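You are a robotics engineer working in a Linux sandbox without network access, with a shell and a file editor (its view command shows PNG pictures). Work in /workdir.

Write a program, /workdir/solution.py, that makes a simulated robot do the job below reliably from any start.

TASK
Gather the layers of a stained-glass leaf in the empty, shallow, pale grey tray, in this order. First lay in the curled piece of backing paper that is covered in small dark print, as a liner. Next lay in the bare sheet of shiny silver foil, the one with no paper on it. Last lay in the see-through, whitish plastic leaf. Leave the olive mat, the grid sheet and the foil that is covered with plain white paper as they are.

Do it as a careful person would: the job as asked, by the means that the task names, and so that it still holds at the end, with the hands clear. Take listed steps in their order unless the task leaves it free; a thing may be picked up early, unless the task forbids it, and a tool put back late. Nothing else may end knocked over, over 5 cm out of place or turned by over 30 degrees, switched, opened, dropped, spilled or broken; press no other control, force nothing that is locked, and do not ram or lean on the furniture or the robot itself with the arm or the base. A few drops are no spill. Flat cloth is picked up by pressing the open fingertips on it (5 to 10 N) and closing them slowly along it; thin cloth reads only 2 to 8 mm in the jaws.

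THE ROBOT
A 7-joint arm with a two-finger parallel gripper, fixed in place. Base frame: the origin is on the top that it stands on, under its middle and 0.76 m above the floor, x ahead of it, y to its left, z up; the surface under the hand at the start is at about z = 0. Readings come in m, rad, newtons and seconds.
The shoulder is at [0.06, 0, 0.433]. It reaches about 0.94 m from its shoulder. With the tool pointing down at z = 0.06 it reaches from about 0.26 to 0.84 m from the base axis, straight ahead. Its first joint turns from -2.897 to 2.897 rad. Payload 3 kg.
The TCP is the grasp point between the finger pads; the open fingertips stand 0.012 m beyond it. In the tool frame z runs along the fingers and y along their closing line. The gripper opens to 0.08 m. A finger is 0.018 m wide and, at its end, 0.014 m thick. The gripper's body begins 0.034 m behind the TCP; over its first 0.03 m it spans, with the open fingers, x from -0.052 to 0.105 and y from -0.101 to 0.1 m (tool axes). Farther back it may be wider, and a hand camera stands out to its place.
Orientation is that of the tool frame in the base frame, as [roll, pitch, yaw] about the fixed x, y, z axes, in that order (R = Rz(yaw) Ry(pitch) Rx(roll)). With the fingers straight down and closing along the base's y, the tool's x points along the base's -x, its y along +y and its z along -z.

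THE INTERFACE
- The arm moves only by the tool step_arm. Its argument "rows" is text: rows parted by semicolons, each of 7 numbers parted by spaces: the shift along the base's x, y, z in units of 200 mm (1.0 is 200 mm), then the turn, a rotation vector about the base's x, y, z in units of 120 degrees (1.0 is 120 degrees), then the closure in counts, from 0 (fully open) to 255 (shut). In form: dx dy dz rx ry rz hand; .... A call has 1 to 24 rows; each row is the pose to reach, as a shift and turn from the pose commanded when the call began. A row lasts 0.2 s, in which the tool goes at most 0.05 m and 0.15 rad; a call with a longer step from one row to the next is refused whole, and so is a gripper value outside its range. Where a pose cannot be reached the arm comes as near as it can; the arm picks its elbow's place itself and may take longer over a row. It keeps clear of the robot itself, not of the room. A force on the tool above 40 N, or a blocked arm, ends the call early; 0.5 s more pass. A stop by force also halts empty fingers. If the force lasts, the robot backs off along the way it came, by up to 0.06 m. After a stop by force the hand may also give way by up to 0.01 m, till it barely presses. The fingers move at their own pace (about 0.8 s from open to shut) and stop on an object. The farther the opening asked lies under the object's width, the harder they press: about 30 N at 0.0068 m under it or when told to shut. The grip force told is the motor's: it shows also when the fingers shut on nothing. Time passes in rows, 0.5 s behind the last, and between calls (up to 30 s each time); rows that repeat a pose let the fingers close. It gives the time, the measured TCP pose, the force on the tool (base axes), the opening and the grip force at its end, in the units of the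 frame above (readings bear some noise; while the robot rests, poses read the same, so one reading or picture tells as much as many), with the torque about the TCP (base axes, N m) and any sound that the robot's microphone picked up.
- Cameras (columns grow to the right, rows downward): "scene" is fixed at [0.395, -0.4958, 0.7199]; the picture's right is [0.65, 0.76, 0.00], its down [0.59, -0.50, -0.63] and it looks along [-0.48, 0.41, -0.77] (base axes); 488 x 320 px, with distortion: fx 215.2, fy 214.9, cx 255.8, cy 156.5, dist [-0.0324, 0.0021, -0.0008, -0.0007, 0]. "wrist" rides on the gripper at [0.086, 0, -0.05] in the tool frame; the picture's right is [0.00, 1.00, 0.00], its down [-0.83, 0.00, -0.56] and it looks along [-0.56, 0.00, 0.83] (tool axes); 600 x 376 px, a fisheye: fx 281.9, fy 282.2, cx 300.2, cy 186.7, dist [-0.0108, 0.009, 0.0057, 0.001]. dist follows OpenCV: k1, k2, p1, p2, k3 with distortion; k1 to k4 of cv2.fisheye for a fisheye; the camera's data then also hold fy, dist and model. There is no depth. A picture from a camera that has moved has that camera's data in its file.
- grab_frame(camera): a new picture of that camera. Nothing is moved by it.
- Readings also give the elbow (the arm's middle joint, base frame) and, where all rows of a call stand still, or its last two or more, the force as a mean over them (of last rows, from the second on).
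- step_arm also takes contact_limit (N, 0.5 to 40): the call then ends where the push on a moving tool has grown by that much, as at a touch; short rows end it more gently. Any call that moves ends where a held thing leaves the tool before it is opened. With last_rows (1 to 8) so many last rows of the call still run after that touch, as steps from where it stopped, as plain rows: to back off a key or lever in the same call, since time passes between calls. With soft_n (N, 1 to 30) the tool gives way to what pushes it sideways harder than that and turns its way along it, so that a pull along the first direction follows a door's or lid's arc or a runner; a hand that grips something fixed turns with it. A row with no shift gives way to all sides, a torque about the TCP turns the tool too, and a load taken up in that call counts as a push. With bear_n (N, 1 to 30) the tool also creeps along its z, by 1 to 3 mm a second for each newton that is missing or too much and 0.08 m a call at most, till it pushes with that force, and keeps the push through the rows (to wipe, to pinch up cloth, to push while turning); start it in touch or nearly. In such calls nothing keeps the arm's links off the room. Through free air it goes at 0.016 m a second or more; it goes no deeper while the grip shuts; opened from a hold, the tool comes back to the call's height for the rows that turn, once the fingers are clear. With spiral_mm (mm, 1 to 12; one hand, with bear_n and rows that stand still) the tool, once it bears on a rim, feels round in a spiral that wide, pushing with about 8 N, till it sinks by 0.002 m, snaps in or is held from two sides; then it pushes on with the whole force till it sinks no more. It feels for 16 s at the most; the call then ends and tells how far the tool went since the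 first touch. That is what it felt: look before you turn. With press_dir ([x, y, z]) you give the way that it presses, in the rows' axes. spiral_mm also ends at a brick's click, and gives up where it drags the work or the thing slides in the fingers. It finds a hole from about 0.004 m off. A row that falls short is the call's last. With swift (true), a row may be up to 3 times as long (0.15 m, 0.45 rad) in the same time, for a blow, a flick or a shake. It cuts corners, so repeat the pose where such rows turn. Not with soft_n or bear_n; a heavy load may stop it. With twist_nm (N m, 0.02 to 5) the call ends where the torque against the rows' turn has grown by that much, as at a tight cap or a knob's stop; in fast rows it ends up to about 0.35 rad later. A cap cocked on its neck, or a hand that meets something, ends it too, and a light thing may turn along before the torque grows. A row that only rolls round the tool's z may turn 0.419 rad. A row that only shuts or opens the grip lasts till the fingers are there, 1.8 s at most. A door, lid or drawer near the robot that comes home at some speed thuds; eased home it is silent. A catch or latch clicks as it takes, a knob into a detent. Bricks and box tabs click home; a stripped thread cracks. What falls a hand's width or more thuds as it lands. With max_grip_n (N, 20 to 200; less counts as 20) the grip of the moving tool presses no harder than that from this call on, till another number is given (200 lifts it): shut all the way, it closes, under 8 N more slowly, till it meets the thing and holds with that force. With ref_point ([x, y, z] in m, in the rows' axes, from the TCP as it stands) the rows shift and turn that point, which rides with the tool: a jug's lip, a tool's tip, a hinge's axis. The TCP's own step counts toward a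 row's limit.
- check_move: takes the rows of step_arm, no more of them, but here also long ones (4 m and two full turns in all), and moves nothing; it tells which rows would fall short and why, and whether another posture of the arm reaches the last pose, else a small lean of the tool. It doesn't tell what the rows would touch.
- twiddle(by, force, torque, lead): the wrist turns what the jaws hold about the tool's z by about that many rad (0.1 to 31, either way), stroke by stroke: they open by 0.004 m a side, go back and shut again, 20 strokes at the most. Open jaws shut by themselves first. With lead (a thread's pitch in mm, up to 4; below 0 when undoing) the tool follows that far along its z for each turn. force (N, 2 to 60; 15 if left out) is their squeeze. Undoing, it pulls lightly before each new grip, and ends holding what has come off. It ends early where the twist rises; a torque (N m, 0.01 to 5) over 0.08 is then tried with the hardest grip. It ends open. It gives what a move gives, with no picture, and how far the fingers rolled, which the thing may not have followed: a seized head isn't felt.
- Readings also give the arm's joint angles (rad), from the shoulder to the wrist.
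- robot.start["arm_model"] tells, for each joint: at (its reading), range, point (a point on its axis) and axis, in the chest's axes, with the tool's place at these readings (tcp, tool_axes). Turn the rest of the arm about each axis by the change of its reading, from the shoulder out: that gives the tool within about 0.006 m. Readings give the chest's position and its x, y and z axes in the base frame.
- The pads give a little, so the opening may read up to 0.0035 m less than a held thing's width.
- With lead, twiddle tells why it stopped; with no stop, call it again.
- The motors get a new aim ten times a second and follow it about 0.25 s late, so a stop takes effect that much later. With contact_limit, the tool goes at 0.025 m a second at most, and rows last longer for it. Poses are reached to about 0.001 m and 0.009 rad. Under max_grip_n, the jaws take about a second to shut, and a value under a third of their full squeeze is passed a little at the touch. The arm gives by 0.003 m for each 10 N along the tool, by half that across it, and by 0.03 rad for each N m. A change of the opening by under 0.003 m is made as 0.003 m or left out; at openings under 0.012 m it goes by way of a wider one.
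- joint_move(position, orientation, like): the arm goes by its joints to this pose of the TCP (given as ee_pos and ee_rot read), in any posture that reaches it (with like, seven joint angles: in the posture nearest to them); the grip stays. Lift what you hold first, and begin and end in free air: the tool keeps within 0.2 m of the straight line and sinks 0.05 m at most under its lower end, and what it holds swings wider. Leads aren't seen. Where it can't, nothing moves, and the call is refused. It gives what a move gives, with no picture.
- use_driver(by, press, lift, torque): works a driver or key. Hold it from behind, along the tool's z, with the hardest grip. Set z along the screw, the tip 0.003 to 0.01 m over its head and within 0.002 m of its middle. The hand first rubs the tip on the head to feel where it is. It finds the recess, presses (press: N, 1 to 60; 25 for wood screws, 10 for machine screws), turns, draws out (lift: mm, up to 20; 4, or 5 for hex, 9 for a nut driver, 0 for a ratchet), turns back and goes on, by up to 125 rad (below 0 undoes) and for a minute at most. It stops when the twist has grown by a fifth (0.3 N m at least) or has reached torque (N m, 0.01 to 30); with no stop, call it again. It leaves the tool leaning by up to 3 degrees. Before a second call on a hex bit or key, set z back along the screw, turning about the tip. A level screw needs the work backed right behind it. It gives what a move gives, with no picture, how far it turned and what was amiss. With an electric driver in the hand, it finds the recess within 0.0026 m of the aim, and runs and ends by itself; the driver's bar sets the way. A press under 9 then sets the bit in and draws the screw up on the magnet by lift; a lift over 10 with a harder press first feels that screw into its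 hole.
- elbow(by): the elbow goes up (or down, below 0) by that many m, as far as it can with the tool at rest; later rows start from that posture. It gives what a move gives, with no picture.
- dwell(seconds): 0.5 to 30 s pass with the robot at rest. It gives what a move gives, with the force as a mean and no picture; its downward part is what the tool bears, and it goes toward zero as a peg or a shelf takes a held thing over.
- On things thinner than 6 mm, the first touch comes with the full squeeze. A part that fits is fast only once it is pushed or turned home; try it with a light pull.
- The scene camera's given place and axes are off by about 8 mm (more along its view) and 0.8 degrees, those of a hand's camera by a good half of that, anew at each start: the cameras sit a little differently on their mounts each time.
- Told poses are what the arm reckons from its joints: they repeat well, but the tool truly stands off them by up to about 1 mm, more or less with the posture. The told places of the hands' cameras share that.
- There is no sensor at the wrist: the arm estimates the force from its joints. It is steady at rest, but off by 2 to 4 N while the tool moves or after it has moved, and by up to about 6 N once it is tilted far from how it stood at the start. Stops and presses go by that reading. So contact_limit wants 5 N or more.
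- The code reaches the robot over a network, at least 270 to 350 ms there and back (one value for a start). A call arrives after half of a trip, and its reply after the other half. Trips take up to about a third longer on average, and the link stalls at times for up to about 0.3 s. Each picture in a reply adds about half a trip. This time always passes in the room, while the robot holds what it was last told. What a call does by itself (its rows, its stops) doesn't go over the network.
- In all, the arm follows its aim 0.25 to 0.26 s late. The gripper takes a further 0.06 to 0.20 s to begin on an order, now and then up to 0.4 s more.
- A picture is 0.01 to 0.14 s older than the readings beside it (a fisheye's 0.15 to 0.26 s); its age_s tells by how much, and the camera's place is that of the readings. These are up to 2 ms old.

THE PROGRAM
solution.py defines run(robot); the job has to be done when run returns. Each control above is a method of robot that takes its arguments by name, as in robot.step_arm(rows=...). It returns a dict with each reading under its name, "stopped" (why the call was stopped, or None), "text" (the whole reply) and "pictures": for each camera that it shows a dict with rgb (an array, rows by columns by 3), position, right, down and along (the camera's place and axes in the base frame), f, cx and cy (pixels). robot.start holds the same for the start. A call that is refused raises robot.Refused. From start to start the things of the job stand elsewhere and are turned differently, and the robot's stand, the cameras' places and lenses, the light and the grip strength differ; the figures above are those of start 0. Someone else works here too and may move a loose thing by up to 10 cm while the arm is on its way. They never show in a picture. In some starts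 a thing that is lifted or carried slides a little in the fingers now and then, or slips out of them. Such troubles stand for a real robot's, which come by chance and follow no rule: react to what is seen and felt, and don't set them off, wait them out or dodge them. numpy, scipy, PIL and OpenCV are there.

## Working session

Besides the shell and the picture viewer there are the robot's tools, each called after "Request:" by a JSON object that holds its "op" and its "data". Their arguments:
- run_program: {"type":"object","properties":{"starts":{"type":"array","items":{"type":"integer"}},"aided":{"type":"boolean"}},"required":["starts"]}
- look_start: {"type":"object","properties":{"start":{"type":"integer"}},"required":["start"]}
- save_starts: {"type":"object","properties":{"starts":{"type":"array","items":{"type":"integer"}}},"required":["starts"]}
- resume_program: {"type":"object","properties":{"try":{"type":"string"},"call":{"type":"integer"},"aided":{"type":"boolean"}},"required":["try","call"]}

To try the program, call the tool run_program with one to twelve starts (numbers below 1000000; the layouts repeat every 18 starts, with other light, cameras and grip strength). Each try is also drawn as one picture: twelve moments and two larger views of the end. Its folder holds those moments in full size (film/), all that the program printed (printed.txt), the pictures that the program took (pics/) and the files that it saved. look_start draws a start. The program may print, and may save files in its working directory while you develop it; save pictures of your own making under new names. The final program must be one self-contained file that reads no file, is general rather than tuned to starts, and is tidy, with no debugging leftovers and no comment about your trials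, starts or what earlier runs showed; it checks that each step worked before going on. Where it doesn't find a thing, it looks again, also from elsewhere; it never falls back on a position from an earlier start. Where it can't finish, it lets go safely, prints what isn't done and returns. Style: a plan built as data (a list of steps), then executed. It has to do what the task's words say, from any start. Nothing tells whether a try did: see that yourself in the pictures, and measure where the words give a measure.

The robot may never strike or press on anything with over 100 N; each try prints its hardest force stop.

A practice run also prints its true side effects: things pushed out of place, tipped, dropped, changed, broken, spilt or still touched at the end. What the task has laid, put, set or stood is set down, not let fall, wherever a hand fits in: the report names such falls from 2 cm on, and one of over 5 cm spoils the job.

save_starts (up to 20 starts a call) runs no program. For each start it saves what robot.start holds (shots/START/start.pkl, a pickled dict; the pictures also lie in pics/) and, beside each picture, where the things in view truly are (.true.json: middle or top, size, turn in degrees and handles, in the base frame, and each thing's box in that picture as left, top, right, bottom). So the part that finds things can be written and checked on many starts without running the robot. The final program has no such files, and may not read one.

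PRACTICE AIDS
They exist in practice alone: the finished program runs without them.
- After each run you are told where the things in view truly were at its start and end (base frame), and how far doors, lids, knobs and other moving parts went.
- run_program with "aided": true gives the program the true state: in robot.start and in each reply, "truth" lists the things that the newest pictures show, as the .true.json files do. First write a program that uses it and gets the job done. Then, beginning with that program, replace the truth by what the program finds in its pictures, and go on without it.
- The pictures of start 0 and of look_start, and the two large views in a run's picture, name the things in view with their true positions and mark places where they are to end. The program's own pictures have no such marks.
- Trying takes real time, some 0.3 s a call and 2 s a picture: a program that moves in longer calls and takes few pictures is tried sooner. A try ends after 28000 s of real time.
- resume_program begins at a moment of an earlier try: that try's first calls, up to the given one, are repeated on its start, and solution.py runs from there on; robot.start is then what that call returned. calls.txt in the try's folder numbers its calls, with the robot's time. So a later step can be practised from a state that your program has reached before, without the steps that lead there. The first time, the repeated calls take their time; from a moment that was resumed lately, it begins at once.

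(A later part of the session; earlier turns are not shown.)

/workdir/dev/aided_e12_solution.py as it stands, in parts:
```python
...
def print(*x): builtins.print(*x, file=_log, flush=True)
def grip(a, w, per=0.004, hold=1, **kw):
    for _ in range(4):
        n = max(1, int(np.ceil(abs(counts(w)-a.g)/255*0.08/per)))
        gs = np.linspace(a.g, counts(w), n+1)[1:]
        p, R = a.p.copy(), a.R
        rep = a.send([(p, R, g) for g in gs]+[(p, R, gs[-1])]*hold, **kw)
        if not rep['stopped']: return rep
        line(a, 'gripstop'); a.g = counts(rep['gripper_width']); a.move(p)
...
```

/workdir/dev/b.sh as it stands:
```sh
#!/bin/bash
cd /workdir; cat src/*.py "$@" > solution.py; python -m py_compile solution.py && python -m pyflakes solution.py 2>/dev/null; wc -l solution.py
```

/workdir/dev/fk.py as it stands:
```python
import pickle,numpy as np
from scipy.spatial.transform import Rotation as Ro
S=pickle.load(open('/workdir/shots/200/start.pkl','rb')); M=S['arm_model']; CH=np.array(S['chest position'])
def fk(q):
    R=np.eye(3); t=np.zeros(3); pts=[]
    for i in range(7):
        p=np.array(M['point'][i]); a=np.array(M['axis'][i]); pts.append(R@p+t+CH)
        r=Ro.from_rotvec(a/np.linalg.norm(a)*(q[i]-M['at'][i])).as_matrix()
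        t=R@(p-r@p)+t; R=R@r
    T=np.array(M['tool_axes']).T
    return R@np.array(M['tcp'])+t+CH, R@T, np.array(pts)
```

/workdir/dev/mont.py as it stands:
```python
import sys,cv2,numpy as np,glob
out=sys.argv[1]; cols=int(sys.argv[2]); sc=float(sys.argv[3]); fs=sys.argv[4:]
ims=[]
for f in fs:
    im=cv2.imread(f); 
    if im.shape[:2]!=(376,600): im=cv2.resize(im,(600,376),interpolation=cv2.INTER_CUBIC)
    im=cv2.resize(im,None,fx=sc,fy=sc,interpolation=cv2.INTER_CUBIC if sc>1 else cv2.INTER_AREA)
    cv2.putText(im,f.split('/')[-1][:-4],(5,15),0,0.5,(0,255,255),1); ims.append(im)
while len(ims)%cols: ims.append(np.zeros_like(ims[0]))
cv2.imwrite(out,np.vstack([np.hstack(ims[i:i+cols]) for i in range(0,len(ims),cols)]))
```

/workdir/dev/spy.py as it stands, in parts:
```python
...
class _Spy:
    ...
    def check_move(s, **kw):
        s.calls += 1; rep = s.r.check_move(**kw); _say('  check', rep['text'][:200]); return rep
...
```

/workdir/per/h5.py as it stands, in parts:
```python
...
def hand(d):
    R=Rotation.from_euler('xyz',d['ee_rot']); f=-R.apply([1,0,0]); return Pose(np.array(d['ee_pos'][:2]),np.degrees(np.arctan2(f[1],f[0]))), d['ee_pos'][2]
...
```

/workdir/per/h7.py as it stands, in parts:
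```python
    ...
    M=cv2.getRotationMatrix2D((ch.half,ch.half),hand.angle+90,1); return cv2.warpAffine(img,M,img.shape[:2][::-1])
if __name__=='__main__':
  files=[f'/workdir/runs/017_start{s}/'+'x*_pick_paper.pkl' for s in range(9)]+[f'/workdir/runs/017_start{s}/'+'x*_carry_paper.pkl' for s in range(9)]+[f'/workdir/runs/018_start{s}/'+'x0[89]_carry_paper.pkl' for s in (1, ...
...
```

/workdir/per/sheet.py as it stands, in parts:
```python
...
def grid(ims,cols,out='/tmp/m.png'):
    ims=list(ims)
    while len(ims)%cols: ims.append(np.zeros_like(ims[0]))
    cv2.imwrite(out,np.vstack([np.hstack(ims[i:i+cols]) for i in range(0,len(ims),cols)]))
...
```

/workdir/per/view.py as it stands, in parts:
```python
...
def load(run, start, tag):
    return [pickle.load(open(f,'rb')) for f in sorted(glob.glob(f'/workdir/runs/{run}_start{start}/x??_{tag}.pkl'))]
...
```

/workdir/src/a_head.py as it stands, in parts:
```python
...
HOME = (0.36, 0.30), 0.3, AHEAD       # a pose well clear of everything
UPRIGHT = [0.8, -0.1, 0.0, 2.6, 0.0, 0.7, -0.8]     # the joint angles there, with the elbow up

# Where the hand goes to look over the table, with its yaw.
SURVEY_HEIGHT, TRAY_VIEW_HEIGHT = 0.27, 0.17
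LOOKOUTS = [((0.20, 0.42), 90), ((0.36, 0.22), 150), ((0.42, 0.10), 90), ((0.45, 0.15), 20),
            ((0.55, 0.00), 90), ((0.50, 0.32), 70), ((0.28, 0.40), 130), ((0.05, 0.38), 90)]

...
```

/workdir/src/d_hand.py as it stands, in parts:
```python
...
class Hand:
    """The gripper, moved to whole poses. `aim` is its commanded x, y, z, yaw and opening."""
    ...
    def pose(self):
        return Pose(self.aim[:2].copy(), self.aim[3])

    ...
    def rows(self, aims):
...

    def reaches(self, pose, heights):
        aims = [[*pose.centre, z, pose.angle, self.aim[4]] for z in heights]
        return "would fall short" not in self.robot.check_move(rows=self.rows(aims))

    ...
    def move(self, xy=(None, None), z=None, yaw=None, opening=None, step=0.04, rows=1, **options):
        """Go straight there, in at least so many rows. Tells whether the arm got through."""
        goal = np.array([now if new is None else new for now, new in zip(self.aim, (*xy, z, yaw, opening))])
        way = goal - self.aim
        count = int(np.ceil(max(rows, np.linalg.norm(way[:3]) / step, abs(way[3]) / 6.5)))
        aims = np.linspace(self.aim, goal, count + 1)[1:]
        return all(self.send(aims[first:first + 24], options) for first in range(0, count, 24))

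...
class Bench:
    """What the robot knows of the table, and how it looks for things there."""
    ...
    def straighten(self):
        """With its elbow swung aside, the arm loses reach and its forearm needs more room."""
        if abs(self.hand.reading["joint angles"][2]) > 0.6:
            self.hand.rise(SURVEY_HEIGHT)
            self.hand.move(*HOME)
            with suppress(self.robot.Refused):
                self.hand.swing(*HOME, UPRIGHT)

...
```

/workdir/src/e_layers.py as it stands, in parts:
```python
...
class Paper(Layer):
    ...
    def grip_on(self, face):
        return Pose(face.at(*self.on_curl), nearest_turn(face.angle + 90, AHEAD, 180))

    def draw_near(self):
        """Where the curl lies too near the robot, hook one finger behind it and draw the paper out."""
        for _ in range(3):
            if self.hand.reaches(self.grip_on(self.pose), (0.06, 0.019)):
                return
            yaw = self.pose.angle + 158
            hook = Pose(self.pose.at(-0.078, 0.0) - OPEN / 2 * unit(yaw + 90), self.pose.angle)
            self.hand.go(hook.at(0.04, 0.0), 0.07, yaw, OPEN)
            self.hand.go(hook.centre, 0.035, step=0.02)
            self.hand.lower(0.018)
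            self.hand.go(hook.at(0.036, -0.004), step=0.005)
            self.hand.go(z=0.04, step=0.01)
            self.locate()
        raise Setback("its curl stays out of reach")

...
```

```bash
cd /workdir; python - <<'E'
import sys; sys.path.insert(0,'dev')
from fk import *
import cv2
def ray(n,u,v):
    c=pickle.load(open(f'shots/{n}/start.pkl','rb'))['pictures']['scene']; k=c['rgb'].shape[1]/960
    K=np.array([[c['f'],0,c['cx']],[0,c['fy'],c['cy']],[0,0,1]]); x,y=cv2.undistortPoints(np.array([[[u*k,v*k]]]),K,np.array(c['dist']))[0,0]
    d=x*np.array(c['right'])+y*np.array(c['down'])+np.array(c['along']); return np.array(c['position']),d/np.linalg.norm(d)
for o,d in [ray(228,463,243),ray(229,990-960,425),ray(231,158,945-602),ray(0,1517-960,785-602)]: print(np.round(o+d*(0.1-o[2])/d[2],3))
for o,d in [ray(0,1415-960,830-602),ray(0,1530-960,925-602),ray(0,1643-960,843-602)]: print('corner',np.round(o+d*(0.1-o[2])/d[2],3))
E
ls shots/228/pics; python dev/mont.py /tmp/m.png 2 1.6 shots/228/pics/000_wrist.png shots/237/pics/000_wrist.png runs/036_start228/film/11_13s.png shots/237/pics/000_scene.png
```

```text
[-0.186  0.199  0.1  ]
[-0.182  0.205  0.1  ]
[-0.232  0.204  0.1  ]
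[-0.213  0.194  0.1  ]
corner [-0.237 -0.102  0.1  ]
corner [ 0.115 -0.098  0.1  ]
corner [0.119 0.253 0.1  ]
000_scene.json
000_scene.png
000_scene.true.json
000_wrist.json
000_wrist.png
000_wrist.true.json
```

View /tmp/m.png

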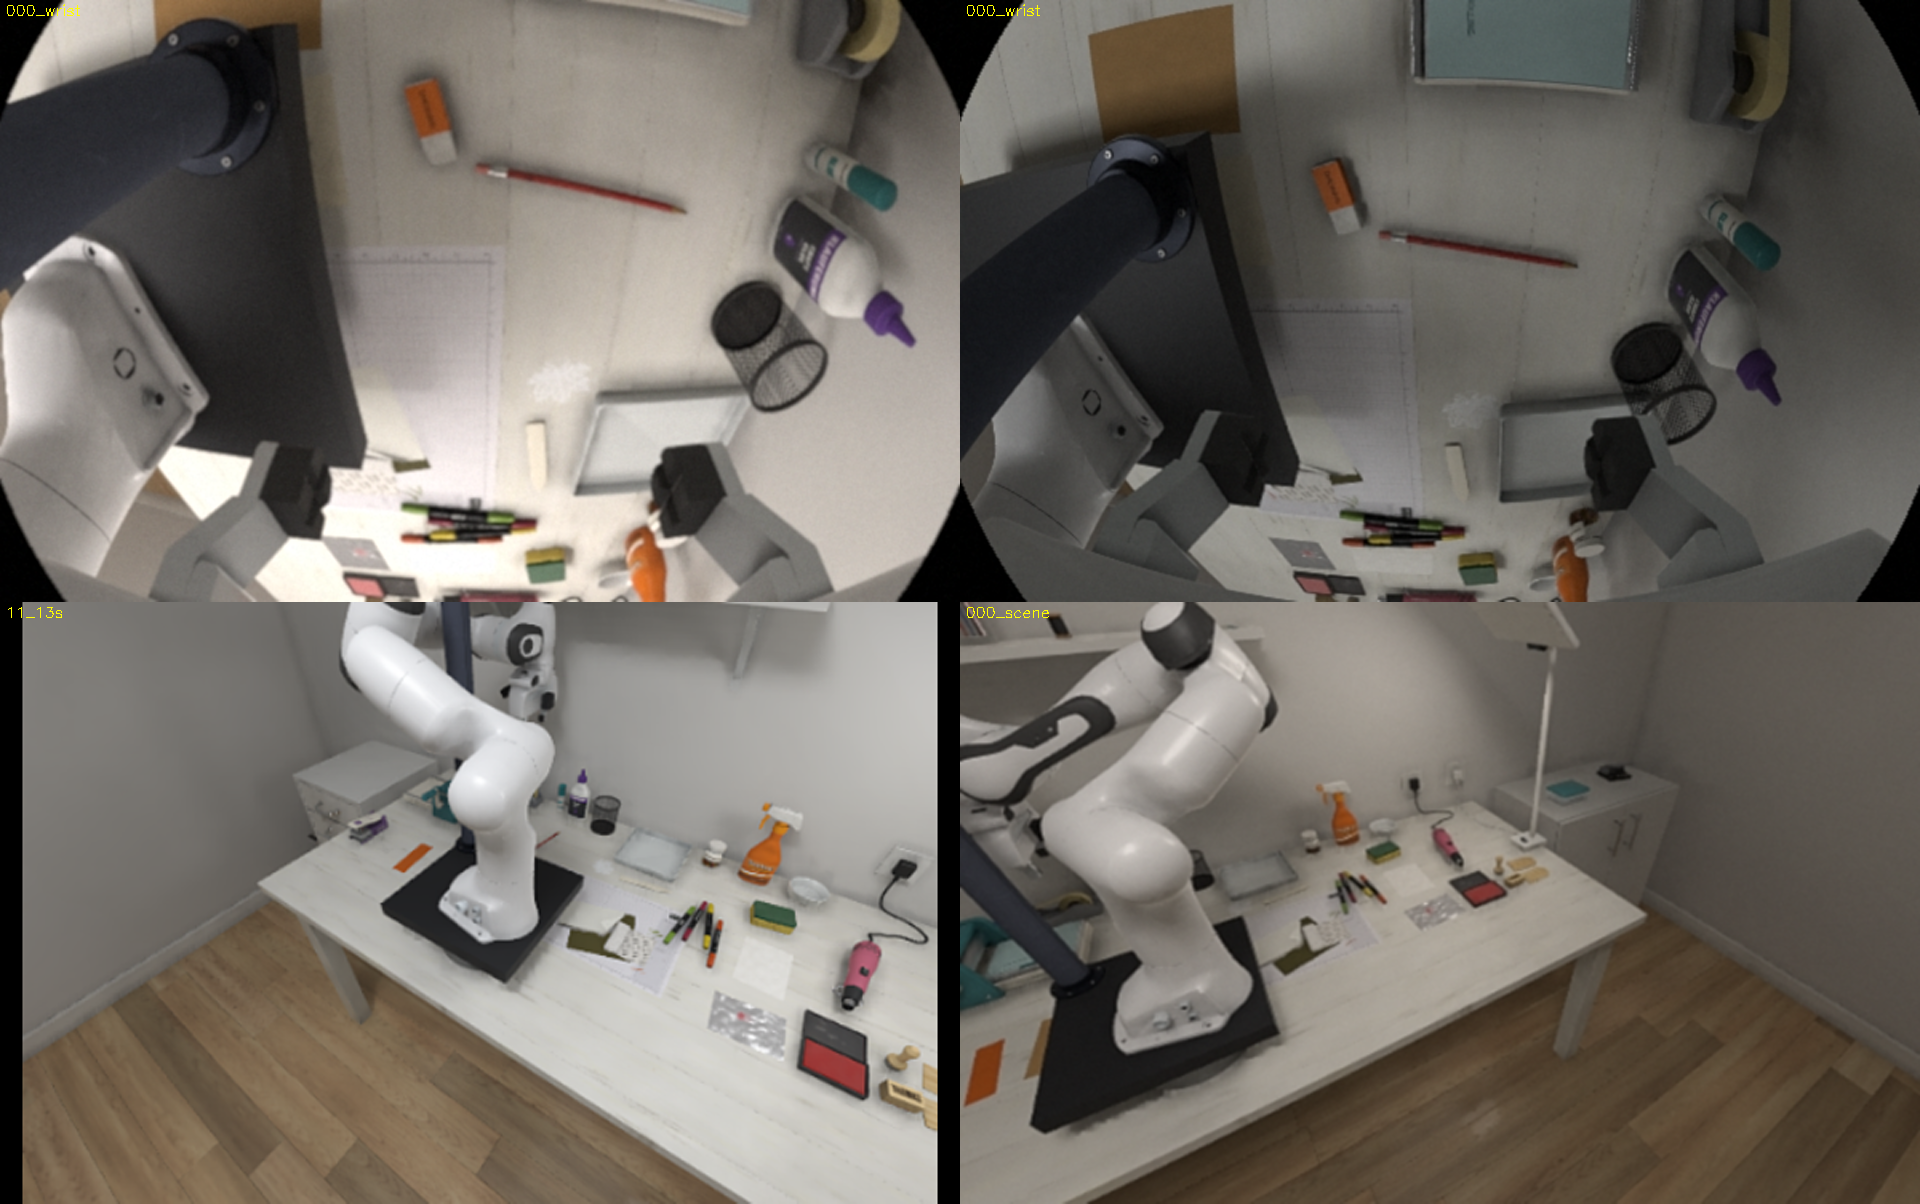

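```bash
cd /workdir; python - <<'E'
import sys; sys.path.insert(0,'dev')
from fk import *
import cv2
def ray(n,u,v):
    c=pickle.load(open(f'shots/{n}/start.pkl','rb'))['pictures']['wrist']; k=c['rgb'].shape[1]/960
    K=np.array([[c['f'],0,c['cx']],[0,c['fy'],c['cy']],[0,0,1]]); x,y=cv2.fisheye.undistortPoints(np.array([[[u*k,v*k]]]),K,np.array(c['dist']))[0,0]
    d=x*np.array(c['right'])+y*np.array(c['down'])+np.array(c['along']); return np.array(c['position']),d/np.linalg.norm(d)
def tri(rs):
    A=sum(np.eye(3)-np.outer(d,d) for o,d in rs); b=sum((np.eye(3)-np.outer(d,d))@o for o,d in rs); return np.linalg.solve(A,b)
for z in (0.05,0.07,0.1):
  for o,d in [ray(228,210,98),ray(237,1140-960,198)]: print(z,np.round(o+d*(z-o[2])/d[2],3))
for o,d in [ray(228,10,190),ray(237,10,340)]: print(np.round(o,3),np.round(d,3))
E
grep -o '"name": "[^"]*"' shots/228/pics/000_wrist.true.json | head -30
```

```text
0.05 [-0.156  0.141  0.05 ]
0.05 [-0.15  0.13  0.05]
0.07 [-0.158  0.154  0.07 ]
0.07 [-0.157  0.146  0.07 ]
0.1 [-0.161  0.174  0.1  ]
0.1 [-0.168  0.171  0.1  ]
[-0.182  0.322  0.326] [ 0.111 -0.851 -0.514]
[-0.249  0.364  0.334] [ 0.346 -0.859 -0.376]
"name": "printed backing paper"
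"name": "marker tray"
"name": "flat foil piece"
"name": "uncolored acetate leaf"
"name": "eraser"
"name": "pencil"
"name": "embossing folder cover"
"name": "press bed"
"name": "cream card"
"name": "glue bottle"
"name": "brown kraft card"
"name": "press crank"
"name": "glue stick"
"name": "pen pot"
"name": "tape dispenser"
"name": "crinkled foil piece"
```

```bash
cd /workdir; cat > /tmp/a.py <<'E'
import sys; sys.path.insert(0,'dev')
from fk import *
import matplotlib; matplotlib.use('Agg'); import matplotlib.pyplot as plt
def chain(q):
    p,R,pts=fk(q); sh=np.array([0.06,0,0.433]); el=pts[3]; wr=pts[4]
    # axes
    Rr=np.eye(3); ax=[]
    for i in range(7):
        a=np.array(M['axis'][i]); ax.append(Rr@a); Rr=Rr@Ro.from_rotvec(a/np.linalg.norm(a)*(q[i]-M['at'][i])).as_matrix()
    return np.array([sh,sh+ax[2]*0.316,el,wr-ax[4]*0.384,wr,pts[6]-ax[6]*0.107,p])
Q={'228':[0.84,-0.84,1.32,2.76,1.04,0.98,1.29],'blocked':[0.618,-1.299,1.354,2.815,1.278,1.382,0.681],'out':[0.178,-0.99,1.62,2.068,1.065,1.269,1.346],
'210':[2.33,0.38,-0.44,2.23,0.29,0.58,1.68],'229':[0.97,-0.25,0.89,2.62,0.31,0.7,1.61],'231':[1.07,-0.19,0.82,2.63,0.24,0.66,1.69],'235':[0.65,0.93,1.46,2.33,-1.13,1.08,-3.46],'237':[0.44,1.02,1.67,2.53,-1.16,1.18,-3.37],'201':[2.25,0.17,-0.2,2.27,0.05,0.7,2.01]}
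if __name__=='__main__':
  fig,a=plt.subplots(1,2,figsize=(14,7))
  for k,q in Q.items():
    c=chain(q); a[0].plot(c[:,0],c[:,1],'o-',label=k); a[1].plot(c[:,1],c[:,2],'o-'); print(k,np.round(c[1:],2).tolist())
  a[0].plot([-0.165],[0.17],'ks'); a[0].legend(); a[0].axis('equal'); a[0].grid(); a[1].grid(); a[1].axis('equal'); plt.savefig('/tmp/m.png',dpi=80)
E
python /tmp/a.py
```

```text
Traceback (most recent call last):
  File "/tmp/a.py", line 3, in <module>
    import matplotlib; matplotlib.use('Agg'); import matplotlib.pyplot as plt
    ^^^^^^^^^^^^^^^^^
ModuleNotFoundError: No module named 'matplotlib'
```

```bash
cd /workdir; sed -i '/matplotlib/d; /fig,a=/d; /a\[0\].plot(\[-0.165/d; s/a\[0\].plot.*o-.); print/print/' /tmp/a.py; cp /tmp/a.py dev/chain.py; python dev/chain.py
```

```text
228 [[-0.1, -0.18, 0.64], [-0.15, -0.11, 0.66], [-0.21, -0.07, 0.69], [-0.12, 0.24, 0.48], [-0.1, 0.32, 0.48], [-0.09, 0.32, 0.28]]
blocked [[-0.19, -0.18, 0.52], [-0.23, -0.11, 0.53], [-0.29, -0.06, 0.56], [-0.07, 0.25, 0.49], [-0.02, 0.32, 0.49], [-0.02, 0.32, 0.28]]
out [[-0.2, -0.05, 0.61], [-0.22, 0.03, 0.6], [-0.28, 0.06, 0.64], [-0.2, 0.42, 0.53], [-0.18, 0.5, 0.53], [-0.18, 0.5, 0.32]]
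210 [[-0.02, 0.09, 0.73], [-0.04, 0.16, 0.7], [-0.07, 0.22, 0.74], [-0.09, 0.43, 0.42], [-0.1, 0.52, 0.42], [-0.1, 0.52, 0.22]]
229 [[0.02, -0.06, 0.74], [-0.01, 0.01, 0.75], [-0.04, 0.07, 0.8], [-0.05, 0.32, 0.51], [-0.05, 0.41, 0.51], [-0.05, 0.41, 0.3]]
231 [[0.03, -0.05, 0.74], [0.0, 0.03, 0.75], [-0.02, 0.09, 0.8], [-0.05, 0.32, 0.5], [-0.06, 0.41, 0.5], [-0.06, 0.4, 0.29]]
235 [[0.26, 0.15, 0.62], [0.22, 0.22, 0.61], [0.22, 0.3, 0.65], [-0.1, 0.4, 0.46], [-0.18, 0.43, 0.46], [-0.18, 0.43, 0.26]]
237 [[0.3, 0.11, 0.6], [0.26, 0.19, 0.61], [0.27, 0.26, 0.64], [-0.08, 0.34, 0.49], [-0.16, 0.36, 0.49], [-0.16, 0.36, 0.28]]
201 [[0.03, 0.04, 0.74], [-0.01, 0.11, 0.73], [-0.04, 0.17, 0.78], [-0.15, 0.39, 0.49], [-0.19, 0.47, 0.49], [-0.19, 0.47, 0.29]]
```

```bash
cd /workdir; python - <<'E'
import sys; sys.path.insert(0,'dev')
from fk import *
import cv2
def ray(n,cam,u,v):
    c=pickle.load(open(f'shots/{n}/start.pkl','rb'))['pictures'][cam]; k=c['rgb'].shape[1]/960
    K=np.array([[c['f'],0,c['cx']],[0,c['fy'],c['cy']],[0,0,1]]); f=cv2.fisheye.undistortPoints if cam=='wrist' else cv2.undistortPoints
    x,y=f(np.array([[[u*k,v*k]]]),K,np.array(c['dist']))[0,0]
    d=x*np.array(c['right'])+y*np.array(c['down'])+np.array(c['along']); return np.array(c['position']),d/np.linalg.norm(d)
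c=pickle.load(open(f'shots/228/start.pkl','rb'))['pictures']; print(c['scene']['rgb'].shape, c['wrist']['rgb'].shape)
import PIL.Image as I
for n in (228,237,0,235):
    im=I.open(f'shots/{n}/pics/000_scene.png'); print(im.size); im.resize((im.width*2,im.height*2),I.LANCZOS).save(f'/tmp/s{n}.png')
E
cat dev/mont.py; python dev/mont.py /tmp/m.png 2 1 /tmp/s228.png /tmp/s237.png /tmp/s0.png /tmp/s235.png
```

```text
(320, 488, 3) (376, 600, 3)
(488, 320)
(488, 320)
(488, 320)
(488, 320)
import sys,cv2,numpy as np,glob
out=sys.argv[1]; cols=int(sys.argv[2]); sc=float(sys.argv[3]); fs=sys.argv[4:]
ims=[]
for f in fs:
    im=cv2.imread(f); 
    if im.shape[:2]!=(376,600): im=cv2.resize(im,(600,376),interpolation=cv2.INTER_CUBIC)
    im=cv2.resize(im,None,fx=sc,fy=sc,interpolation=cv2.INTER_CUBIC if sc>1 else cv2.INTER_AREA)
    cv2.putText(im,f.split('/')[-1][:-4],(5,15),0,0.5,(0,255,255),1); ims.append(im)
while len(ims)%cols: ims.append(np.zeros_like(ims[0]))
cv2.imwrite(out,np.vstack([np.hstack(ims[i:i+cols]) for i in range(0,len(ims),cols)]))
```

View /tmp/m.png

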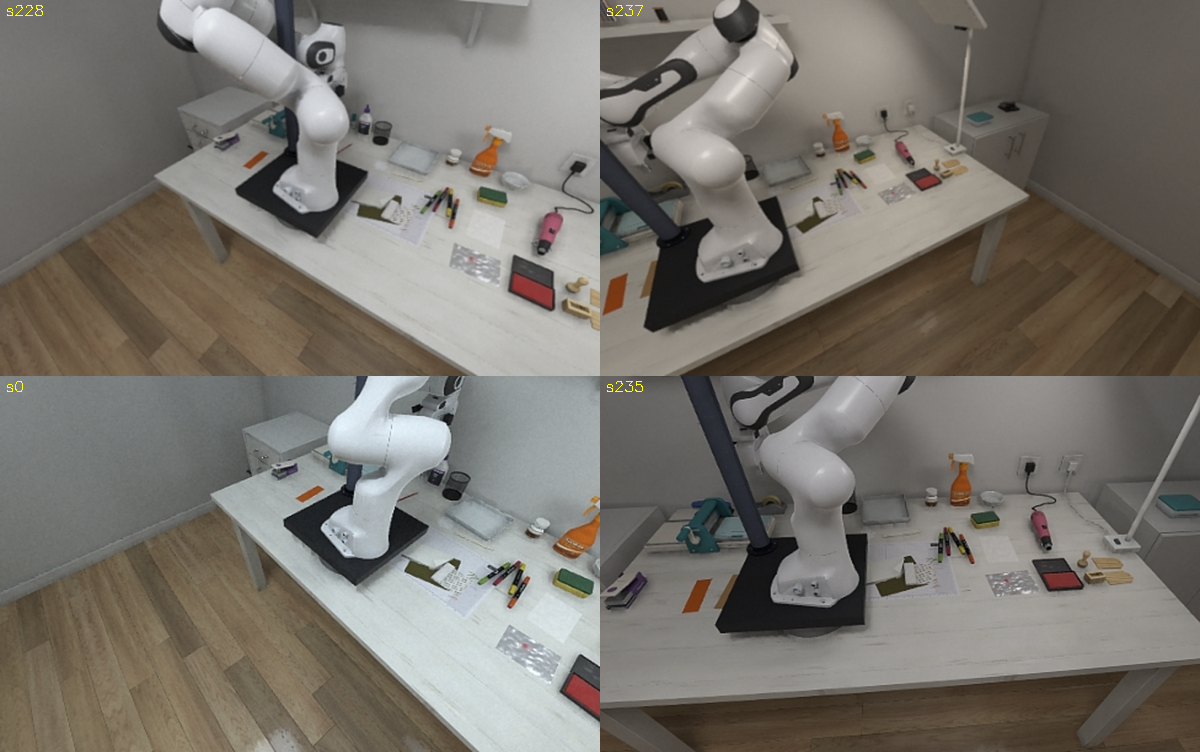

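```bash
cd /workdir; python - <<'E'
import sys; sys.path.insert(0,'dev')
from fk import *
import cv2
def ray(n,cam,u,v,W,H):
    c=pickle.load(open(f'shots/{n}/start.pkl','rb'))['pictures'][cam]; h,w=c['rgb'].shape[:2]
    K=np.array([[c['f'],0,c['cx']],[0,c['fy'],c['cy']],[0,0,1]]); f=cv2.fisheye.undistortPoints if cam=='wrist' else cv2.undistortPoints
    x,y=f(np.array([[[u*w/W,v*h/H]]]),K,np.array(c['dist']))[0,0]
    d=x*np.array(c['right'])+y*np.array(c['down'])+np.array(c['along']); return np.array(c['position']),d/np.linalg.norm(d)
L=[(235,'scene',(162,171),(97,0),600,376),(228,'scene',(291,152),(283,0),600,376),(228,'wrist',(210,98),(10,190),960,602),(237,'wrist',(180,198),(10,345),960,602)]
N=[];B=[];F=[]
for n,c,a,b,W,H in L:
    o,d=ray(n,c,*a,W,H); _,e=ray(n,c,*b,W,H); nn=np.cross(d,e); nn/=np.linalg.norm(nn); N.append(nn); B.append(nn@o); F.append((o,d)); print(n,c,np.round(nn,2))
N=np.array(N); u,s,vt=np.linalg.svd(N); print(s, vt[-1])
A=sum(np.eye(3)-np.outer(d,d) for o,d in F); b=sum((np.eye(3)-np.outer(d,d))@o for o,d in F); P=np.linalg.solve(A,b); print('foot',P)
d=vt[-1]/vt[-1][2]
for z in (0.3,0.5,0.6,0.7,0.9): print(np.round(P+d*(z-P[2]),3))
E
```

```text
235 scene [ 0.91  0.42 -0.01]
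228 scene [ 0.78  0.63 -0.02]
228 wrist [-0.99 -0.12 -0.01]
237 wrist [-0.93 -0.38 -0.01]
[1.96176854 0.38893143 0.01401953] [ 0.01964134 -0.05347784 -0.99837585]
foot [-0.1609847   0.16870406  0.09281163]
[-0.165  0.18   0.3  ]
[-0.169  0.191  0.5  ]
[-0.171  0.196  0.6  ]
[-0.173  0.201  0.7  ]
[-0.177  0.212  0.9  ]
```

```bash
cd /workdir; cat > dev/probe5.py <<'E'
def run(robot):
    h=Hand(robot); s=robot.start
    print(s['ee_pos'], s['joint angles'], s['elbow'])
    home=[*HOME[0],HOME[1],HOME[2],0.08]
    for yaw in (45,90):
      for over in ([0.06,0.0,0.68],[0.06,0.06,0.68],[0.06,-0.06,0.68],[0.06,0.0,0.78],[0.06,-0.12,0.7]):
        route=[[-0.2,0.38,0.3,0],[-0.34,0.33,0.3,0],[-0.42,0.15,0.35,yaw],[-0.32,-0.03,0.45,90],[-0.15,-0.03,over[2],90],[*over,90],[0.27,0.1,over[2],90]]
        print(yaw,over,robot.check_move(rows=h.rows([[*w,0.08] for w in route]+[home]))['text'][:200])
E
dev/b.sh dev/probe5.py
```

```text
966 solution.py
```

Request:
{"op": "resume_program", "data": {"try": "033_start228", "call": 1}}

```text
start 228: the program ran to its end; ended at 4 s after 10 calls; force stops 0; side effects: none; picture: runs/037_start228/film.png
truly, at the start (base frame, m): printed backing paper middle [0.298, 0.165, 0.004], its own corners [[0.289, 0.118, 0.01], [0.357, 0.119, 0.001], [0.356, 0.213, 0.0], [0.287, 0.212, 0.01]], 77% lying open; marker tray middle [0.236, 0.533, 0.011], turned -91.0 degrees; flat foil piece middle [0.58, 0.1, 0.0], its own corners [[0.514, 0.045, 0.0], [0.653, 0.055, 0.0], [0.646, 0.155, 0.0], [0.507, 0.145, 0.0]], 100% lying open; uncolored acetate leaf middle [0.135, 0.402, 0.0], its own corners [[0.101, 0.393, 0.0], [0.145, 0.367, 0.0], [0.164, 0.41, 0.0], [0.127, 0.436, 0.0]], 100% lying open; eraser middle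 [-0.12, 0.285, 0.006], turned 15.0 degrees; pencil middle [-0.07, 0.4, 0.004], turned 80.0 degrees; embossing folder cover middle [-0.3, 0.422, 0.049], turned to -0.0 degrees (shut 0.0, open 99.0); press bed middle [-0.3, 0.425, 0.04], slid to 0.0 (shut 0.0, open 0.23); cream card middle [-0.105, 0.14, 0.0], its own corners [[-0.05, 0.068, 0.0], [-0.055, 0.216, 0.0], [-0.16, 0.212, 0.0], [-0.155, 0.064, 0.0]], 100% lying open; glue bottle middle [-0.05, 0.6, 0.088], turned 0.0 degrees; brown kraft card middle [-0.235, 0.135, 0.0], its own corners [[-0.186, 0.058, 0.0], [-0.179, 0.206, 0.0], [-0.284, 0.212, 0.0], [-0.291, 0.064, 0.0]], 100% lying open; press crank middle [-0.415, 0.299, 0.103], turned to 0.0 degrees (shut 0.0, open 360.0); glue stick middle [-0.12, 0.61, 0.049], turned 0.0 degrees; pen pot middle [0.05, 0.585, 0.049], turned 0.0 degrees; tape dispenser middle [-0.27, 0.595, 0.036], turned 0.0 degrees; crinkled foil piece middle [0.186, 0.184, 0.002], its own corners [[0.131, 0.123, 0.0], [0.243, 0.15, 0.004], [0.239, 0.244, 0.004], [0.115, 0.216, 0.001]], 100% lying open
truly, at the end (base frame, m): printed backing paper middle [0.298, 0.165, 0.004], its own corners [[0.289, 0.118, 0.01], [0.357, 0.119, 0.001], [0.356, 0.213, 0.0], [0.287, 0.212, 0.01]], 77% lying open; marker tray middle [0.236, 0.533, 0.011], turned -91.0 degrees; flat foil piece middle [0.58, 0.1, 0.0], its own corners [[0.514, 0.045, 0.0], [0.653, 0.055, 0.0], [0.646, 0.155, 0.0], [0.507, 0.145, 0.0]], 100% lying open; uncolored acetate leaf middle [0.135, 0.402, 0.0], its own corners [[0.101, 0.393, 0.0], [0.145, 0.367, 0.0], [0.164, 0.41, 0.0], [0.127, 0.436, 0.0]], 100% lying open; eraser middle [-0.12, 0.285, 0.006], turned 15.0 degrees; pencil middle [-0.07, 0.4, 0.004], turned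 80.0 degrees; embossing folder cover middle [-0.3, 0.422, 0.049], turned to -0.0 degrees (shut 0.0, open 99.0); press bed middle [-0.3, 0.425, 0.04], slid to 0.0 (shut 0.0, open 0.23); cream card middle [-0.105, 0.14, 0.0], its own corners [[-0.05, 0.068, 0.0], [-0.055, 0.216, 0.0], [-0.16, 0.212, 0.0], [-0.155, 0.064, 0.0]], 100% lying open; glue bottle middle [-0.05, 0.6, 0.088], turned 0.0 degrees; brown kraft card middle [-0.235, 0.135, 0.0], its own corners [[-0.186, 0.058, 0.0], [-0.179, 0.206, 0.0], [-0.284, 0.212, 0.0], [-0.291, 0.064, 0.0]], 100% lying open; press crank middle [-0.415, 0.299, 0.103], turned to 0.0 degrees (shut 0.0, open 360.0); glue stick middle [-0.12, 0.61, 0.049], turned 0.0 degrees; pen pot middle [0.05, 0.585, 0.049], turned 0.0 degrees; tape dispenser middle [-0.27, 0.595, 0.036], turned 0.0 degrees; crinkled foil piece middle [0.186, 0.184, 0.002], its own corners [[0.131, 0.123, 0.0], [0.243, 0.15, 0.004], [0.239, 0.244, 0.004], [0.115, 0.216, 0.001]], 100% lying open
truly, parts that move: embossing folder cover turns from 0 (shut) to 99 (open) degrees: -0 at the start, -0 to -0 on the way, -0 at the end; press bed slides from 0 (shut) to 230 (open) mm: 0 at the start, 0 to 0 on the way, 0 at the end; press crank turns from 0 (shut) to 360 (open) degrees: 0 at the start, 0 to 0 on the way, 0 at the end
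[-0.0949, 0.3219, 0.2749] [0.841, -0.836, 1.319, 2.761, 1.042, 0.983, 1.288] [-0.147, -0.111, 0.66]
45 [0.06, 0.0, 0.68] every row is in reach
45 [0.06, 0.06, 0.68] every row is in reach
45 [0.06, -0.06, 0.68] every row is in reach
45 [0.06, 0.0, 0.78] every row is in reach
45 [0.06, -0.12, 0.7] every row is in reach
90 [0.06, 0.0, 0.68] every row is in reach
90 [0.06, 0.06, 0.68] every row is in reach
90 [0.06, -0.06, 0.68] every row is in reach
90 [0.06, 0.0, 0.78] every row is in reach
90 [0.06, -0.12, 0.7] every row is in reach
```

```bash
cd /workdir; python - <<'E'
import re
p='src/a_head.py'; s=open(p).read()
s=s.replace('''UPRIGHT = [0.8, -0.1, 0.0, 2.6, 0.0, 0.7, -0.8]     # the joint angles there, with the elbow up
''','''UPRIGHT = [0.8, -0.1, 0.0, 2.6, 0.0, 0.7, -0.8]     # the joint angles there, with the elbow up

# The way home for a forearm that lies behind the robot's mast: back round it, and over the shoulder.
ROUND_THE_MAST = [((-0.30, 0.38), 0.3, 0), ((-0.43, 0.14), 0.35, 60), ((-0.25, -0.04), 0.6, 90),
                  ((0.24, 0.06), 0.68, 90), HOME]
''')
open(p,'w').write(s)
p='src/d_hand.py'; s=open(p).read()
s=s.replace('''    def reaches(self, pose, heights):
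        aims = [[*pose.centre, z, pose.angle, self.aim[4]] for z in heights]
''','''    def reaches(self, way):
        aims = [[*xy, z, yaw, self.aim[4]] for xy, z, yaw in way]
''')
s=s.replace('''            self.hand.move(*HOME)
            with''','''            for pose in next(filter(self.hand.reaches, ([HOME], ROUND_THE_MAST)), [HOME]):
                self.hand.move(*pose)
            with''')
open(p,'w').write(s)
p='src/e_layers.py'; s=open(p).read()
s=s.replace('''            if self.hand.reaches(self.grip_on(self.pose), (0.06, 0.019)):
''','''            grip = self.grip_on(self.pose)
            if self.hand.reaches([(grip.centre, z, grip.angle) for z in (0.06, 0.019)]):
''')
open(p,'w').write(s)
E
cat > dev/probe5.py <<'E'
def run(robot):
    b=Bench(robot); h=b.hand; s=robot.start
    print(s['ee_pos'], s['joint angles'], s['elbow'])
    send=h.send
    def sd(*a):
        ok=send(*a); r=h.reading; print(ok,round(r['clock']),r['ee_pos'],np.round(r['joint angles'],2).tolist(),r['elbow'],r['stopped']); return ok
    h.send=sd
    print(h.reaches([HOME]),h.reaches(ROUND_THE_MAST))
    b.straighten(); print(h.reading['joint angles'])
E
dev/b.sh dev/probe5.py
```

```text
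973 solution.py
```

Request:
{"op": "resume_program", "data": {"try": "033_start228", "call": 1}}

```text
start 228: the program ran to its end; ended at 21 s after 11 calls; force stops 0; side effects: none; picture: runs/038_start228/film.png
truly, at the start (base frame, m): printed backing paper middle [0.298, 0.165, 0.004], its own corners [[0.289, 0.118, 0.01], [0.357, 0.119, 0.001], [0.356, 0.213, 0.0], [0.287, 0.212, 0.01]], 77% lying open; marker tray middle [0.236, 0.533, 0.011], turned -91.0 degrees; flat foil piece middle [0.58, 0.1, 0.0], its own corners [[0.514, 0.045, 0.0], [0.653, 0.055, 0.0], [0.646, 0.155, 0.0], [0.507, 0.145, 0.0]], 100% lying open; uncolored acetate leaf middle [0.135, 0.402, 0.0], its own corners [[0.101, 0.393, 0.0], [0.145, 0.367, 0.0], [0.164, 0.41, 0.0], [0.127, 0.436, 0.0]], 100% lying open; eraser middle [-0.12, 0.285, 0.006], turned 15.0 degrees; pencil middle [-0.07, 0.4, 0.004], turned 80.0 degrees; embossing folder cover middle [-0.3, 0.422, 0.049], turned to -0.0 degrees (shut 0.0, open 99.0); press bed middle [-0.3, 0.425, 0.04], slid to 0.0 (shut 0.0, open 0.23); cream card middle [-0.105, 0.14, 0.0], its own corners [[-0.05, 0.068, 0.0], [-0.055, 0.216, 0.0], [-0.16, 0.212, 0.0], [-0.155, 0.064, 0.0]], 100% lying open; glue bottle middle [-0.05, 0.6, 0.088], turned 0.0 degrees; brown kraft card middle [-0.235, 0.135, 0.0], its own corners [[-0.186, 0.058, 0.0], [-0.179, 0.206, 0.0], [-0.284, 0.212, 0.0], [-0.291, 0.064, 0.0]], 100% lying open; press crank middle [-0.415, 0.299, 0.103], turned to 0.0 degrees (shut 0.0, open 360.0); glue stick middle [-0.12, 0.61, 0.049], turned 0.0 degrees; pen pot middle [0.05, 0.585, 0.049], turned 0.0 degrees; tape dispenser middle [-0.27, 0.595, 0.036], turned 0.0 degrees; crinkled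 foil piece middle [0.186, 0.184, 0.002], its own corners [[0.131, 0.123, 0.0], [0.243, 0.15, 0.004], [0.239, 0.244, 0.004], [0.115, 0.216, 0.001]], 100% lying open
truly, at the end (base frame, m): printed backing paper middle [0.298, 0.165, 0.004], its own corners [[0.289, 0.118, 0.01], [0.357, 0.119, 0.001], [0.356, 0.213, 0.0], [0.287, 0.212, 0.01]], 77% lying open; marker tray middle [0.236, 0.533, 0.011], turned -91.0 degrees; flat foil piece middle [0.58, 0.1, 0.0], its own corners [[0.514, 0.045, 0.0], [0.653, 0.055, 0.0], [0.646, 0.155, 0.0], [0.507, 0.145, 0.0]], 100% lying open; uncolored acetate leaf middle [0.135, 0.402, 0.0], its own corners [[0.101, 0.393, 0.0], [0.145, 0.367, 0.0], [0.164, 0.41, 0.0], [0.127, 0.436, 0.0]], 100% lying open; marker middle [0.384, 0.274, 0.008], turned 5.0 degrees; marker middle [0.413, 0.308, 0.008], turned 176.0 degrees; brush tip cap middle [0.41, 0.263, 0.008], turned 176.0 degrees; fine tip cap middle [0.397, 0.35, 0.008], turned 28.0 degrees; brush tip cap middle [0.377, 0.229, 0.008], turned -23.0 degrees; marker middle [0.449, 0.31, 0.007], turned 9.0 degrees; brush tip cap middle [0.457, 0.265, 0.007], turned 9.0 degrees; fine tip cap middle [0.419, 0.385, 0.007], turned 176.0 degrees; fine tip cap middle [0.437, 0.386, 0.007], turned 9.0 degrees; fine tip cap middle [0.47, 0.338, 0.007], turned -176.0 degrees; marker middle [0.475, 0.261, 0.007], turned -176.0 degrees; bone folder middle [0.263, 0.39, 0.003], turned 8.0 degrees
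truly, parts that move: embossing folder cover turns from 0 (shut) to 99 (open) degrees: -0 at the start, -0 to -0 on the way, -0 at the end; press bed slides from 0 (shut) to 230 (open) mm: 0 at the start, 0 to 0 on the way, 0 at the end; press crank turns from 0 (shut) to 360 (open) degrees: 0 at the start, 0 to 0 on the way, 0 at the end; punch lever turns from -9 (shut) to 2 (open) degrees: -9 at the start, -9 to -9 on the way, -9 at the end
[-0.0949, 0.3219, 0.2749] [0.841, -0.836, 1.319, 2.761, 1.042, 0.983, 1.288] [-0.147, -0.111, 0.66]
False True
True 3 [-0.0949, 0.3219, 0.2749] [0.84, -0.84, 1.32, 2.76, 1.04, 0.98, 1.29] [-0.147, -0.111, 0.66] None
True 5 [-0.3003, 0.38, 0.2992] [0.58, -0.84, 1.65, 2.22, 0.98, 1.11, 1.68] [-0.1859, -0.062, 0.6379] None
True 8 [-0.4301, 0.1394, 0.3499] [1.24, -0.74, 1.5, 2.25, 0.83, 1.13, 1.23] [-0.0859, -0.1712, 0.67] None
True 11 [-0.2499, -0.0395, 0.6002] [2.07, -1.11, 0.62, 2.26, 0.57, 1.85, 0.99] [0.1398, -0.2441, 0.635] None
True 14 [0.24, 0.0607, 0.6795] [2.34, -1.48, -0.3, 2.08, -0.49, 2.48, 0.34] [0.292, -0.204, 0.5393] None
True 17 [0.3599, 0.3, 0.2995] [2.28, -1.34, -1.4, 2.5, -1.3, 1.48, 0.08] [0.3209, -0.177, 0.52] None
[0.784, -0.148, 0.002, 2.623, -0.003, 0.668, -0.784]
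```

Request:
{"op": "save_starts", "data": {"starts": [400,401,402,403,404,405,406,407,408,409,410,411,412,413,414,415,416,417,418,419]}}

```text
shots/400: start.pkl, pics/000_scene.true.json, pics/000_wrist.true.json
shots/401: start.pkl, pics/000_scene.true.json, pics/000_wrist.true.json
shots/402: start.pkl, pics/000_scene.true.json, pics/000_wrist.true.json
shots/403: start.pkl, pics/000_scene.true.json, pics/000_wrist.true.json
shots/404: start.pkl, pics/000_scene.true.json, pics/000_wrist.true.json
shots/405: start.pkl, pics/000_scene.true.json, pics/000_wrist.true.json
shots/406: start.pkl, pics/000_scene.true.json, pics/000_wrist.true.json
shots/407: start.pkl, pics/000_scene.true.json, pics/000_wrist.true.json
shots/408: start.pkl, pics/000_scene.true.json, pics/000_wrist.true.json
shots/409: start.pkl, pics/000_scene.true.json, pics/000_wrist.true.json
shots/410: start.pkl, pics/000_scene.true.json, pics/000_wrist.true.json
shots/411: start.pkl, pics/000_scene.true.json, pics/000_wrist.true.json
shots/412: start.pkl, pics/000_scene.true.json, pics/000_wrist.true.json
shots/413: start.pkl, pics/000_scene.true.json, pics/000_wrist.true.json
shots/414: start.pkl, pics/000_scene.true.json, pics/000_wrist.true.json
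shots/415: start.pkl, pics/000_scene.true.json, pics/000_wrist.true.json
shots/416: start.pkl, pics/000_scene.true.json, pics/000_wrist.true.json
shots/417: start.pkl, pics/000_scene.true.json, pics/000_wrist.true.json
shots/418: start.pkl, pics/000_scene.true.json, pics/000_wrist.true.json
shots/419: start.pkl, pics/000_scene.true.json, pics/000_wrist.true.json
```

Request:
{"op": "save_starts", "data": {"starts": [420,421,422,423,424,425,426,427,428,429,430,431,432,433,434,435,436,437,438,439]}}

```text
shots/420: start.pkl, pics/000_scene.true.json, pics/000_wrist.true.json
shots/421: start.pkl, pics/000_scene.true.json, pics/000_wrist.true.json
shots/422: start.pkl, pics/000_scene.true.json, pics/000_wrist.true.json
shots/423: start.pkl, pics/000_scene.true.json, pics/000_wrist.true.json
shots/424: start.pkl, pics/000_scene.true.json, pics/000_wrist.true.json
shots/425: start.pkl, pics/000_scene.true.json, pics/000_wrist.true.json
shots/426: start.pkl, pics/000_scene.true.json, pics/000_wrist.true.json
shots/427: start.pkl, pics/000_scene.true.json, pics/000_wrist.true.json
shots/428: start.pkl, pics/000_scene.true.json, pics/000_wrist.true.json
shots/429: start.pkl, pics/000_scene.true.json, pics/000_wrist.true.json
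shots/430: start.pkl, pics/000_scene.true.json, pics/000_wrist.true.json
shots/431: start.pkl, pics/000_scene.true.json, pics/000_wrist.true.json
shots/432: start.pkl, pics/000_scene.true.json, pics/000_wrist.true.json
shots/433: start.pkl, pics/000_scene.true.json, pics/000_wrist.true.json
shots/434: start.pkl, pics/000_scene.true.json, pics/000_wrist.true.json
shots/435: start.pkl, pics/000_scene.true.json, pics/000_wrist.true.json
shots/436: start.pkl, pics/000_scene.true.json, pics/000_wrist.true.json
shots/437: start.pkl, pics/000_scene.true.json, pics/000_wrist.true.json
shots/438: start.pkl, pics/000_scene.true.json, pics/000_wrist.true.json
shots/439: start.pkl, pics/000_scene.true.json, pics/000_wrist.true.json
```

Request:
{"op": "save_starts", "data": {"starts": [440,441,442,443,444,445,446,447,448,449,450,451,452,453,454,455,456,457,458,459]}}

```text
shots/440: start.pkl, pics/000_scene.true.json, pics/000_wrist.true.json
shots/441: start.pkl, pics/000_scene.true.json, pics/000_wrist.true.json
shots/442: start.pkl, pics/000_scene.true.json, pics/000_wrist.true.json
shots/443: start.pkl, pics/000_scene.true.json, pics/000_wrist.true.json
shots/444: start.pkl, pics/000_scene.true.json, pics/000_wrist.true.json
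shots/445: start.pkl, pics/000_scene.true.json, pics/000_wrist.true.json
shots/446: start.pkl, pics/000_scene.true.json, pics/000_wrist.true.json
shots/447: start.pkl, pics/000_scene.true.json, pics/000_wrist.true.json
shots/448: start.pkl, pics/000_scene.true.json, pics/000_wrist.true.json
shots/449: start.pkl, pics/000_scene.true.json, pics/000_wrist.true.json
shots/450: start.pkl, pics/000_scene.true.json, pics/000_wrist.true.json
shots/451: start.pkl, pics/000_scene.true.json, pics/000_wrist.true.json
shots/452: start.pkl, pics/000_scene.true.json, pics/000_wrist.true.json
shots/453: start.pkl, pics/000_scene.true.json, pics/000_wrist.true.json
shots/454: start.pkl, pics/000_scene.true.json, pics/000_wrist.true.json
shots/455: start.pkl, pics/000_scene.true.json, pics/000_wrist.true.json
shots/456: start.pkl, pics/000_scene.true.json, pics/000_wrist.true.json
shots/457: start.pkl, pics/000_scene.true.json, pics/000_wrist.true.json
shots/458: start.pkl, pics/000_scene.true.json, pics/000_wrist.true.json
shots/459: start.pkl, pics/000_scene.true.json, pics/000_wrist.true.json
```

Request:
{"op": "save_starts", "data": {"starts": [460,461,462,463,464,465,466,467,468,469,470,471,472,473,474,475,476,477,478,479]}}

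```text
shots/460: start.pkl, pics/000_scene.true.json, pics/000_wrist.true.json
shots/461: start.pkl, pics/000_scene.true.json, pics/000_wrist.true.json
shots/462: start.pkl, pics/000_scene.true.json, pics/000_wrist.true.json
shots/463: start.pkl, pics/000_scene.true.json, pics/000_wrist.true.json
shots/464: start.pkl, pics/000_scene.true.json, pics/000_wrist.true.json
shots/465: start.pkl, pics/000_scene.true.json, pics/000_wrist.true.json
shots/466: start.pkl, pics/000_scene.true.json, pics/000_wrist.true.json
shots/467: start.pkl, pics/000_scene.true.json, pics/000_wrist.true.json
shots/468: start.pkl, pics/000_scene.true.json, pics/000_wrist.true.json
shots/469: start.pkl, pics/000_scene.true.json, pics/000_wrist.true.json
shots/470: start.pkl, pics/000_scene.true.json, pics/000_wrist.true.json
shots/471: start.pkl, pics/000_scene.true.json, pics/000_wrist.true.json
shots/472: start.pkl, pics/000_scene.true.json, pics/000_wrist.true.json
shots/473: start.pkl, pics/000_scene.true.json, pics/000_wrist.true.json
shots/474: start.pkl, pics/000_scene.true.json, pics/000_wrist.true.json
shots/475: start.pkl, pics/000_scene.true.json, pics/000_wrist.true.json
shots/476: start.pkl, pics/000_scene.true.json, pics/000_wrist.true.json
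shots/477: start.pkl, pics/000_scene.true.json, pics/000_wrist.true.json
shots/478: start.pkl, pics/000_scene.true.json, pics/000_wrist.true.json
shots/479: start.pkl, pics/000_scene.true.json, pics/000_wrist.true.json
```

Request:
{"op": "save_starts", "data": {"starts": [480,481,482,483,484,485,486,487,488,489,490,491,492,493,494,495,496,497,498,499]}}

```text
shots/480: start.pkl, pics/000_scene.true.json, pics/000_wrist.true.json
shots/481: start.pkl, pics/000_scene.true.json, pics/000_wrist.true.json
shots/482: start.pkl, pics/000_scene.true.json, pics/000_wrist.true.json
shots/483: start.pkl, pics/000_scene.true.json, pics/000_wrist.true.json
shots/484: start.pkl, pics/000_scene.true.json, pics/000_wrist.true.json
shots/485: start.pkl, pics/000_scene.true.json, pics/000_wrist.true.json
shots/486: start.pkl, pics/000_scene.true.json, pics/000_wrist.true.json
shots/487: start.pkl, pics/000_scene.true.json, pics/000_wrist.true.json
shots/488: start.pkl, pics/000_scene.true.json, pics/000_wrist.true.json
shots/489: start.pkl, pics/000_scene.true.json, pics/000_wrist.true.json
shots/490: start.pkl, pics/000_scene.true.json, pics/000_wrist.true.json
shots/491: start.pkl, pics/000_scene.true.json, pics/000_wrist.true.json
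shots/492: start.pkl, pics/000_scene.true.json, pics/000_wrist.true.json
shots/493: start.pkl, pics/000_scene.true.json, pics/000_wrist.true.json
shots/494: start.pkl, pics/000_scene.true.json, pics/000_wrist.true.json
shots/495: start.pkl, pics/000_scene.true.json, pics/000_wrist.true.json
shots/496: start.pkl, pics/000_scene.true.json, pics/000_wrist.true.json
shots/497: start.pkl, pics/000_scene.true.json, pics/000_wrist.true.json
shots/498: start.pkl, pics/000_scene.true.json, pics/000_wrist.true.json
shots/499: start.pkl, pics/000_scene.true.json, pics/000_wrist.true.json
```

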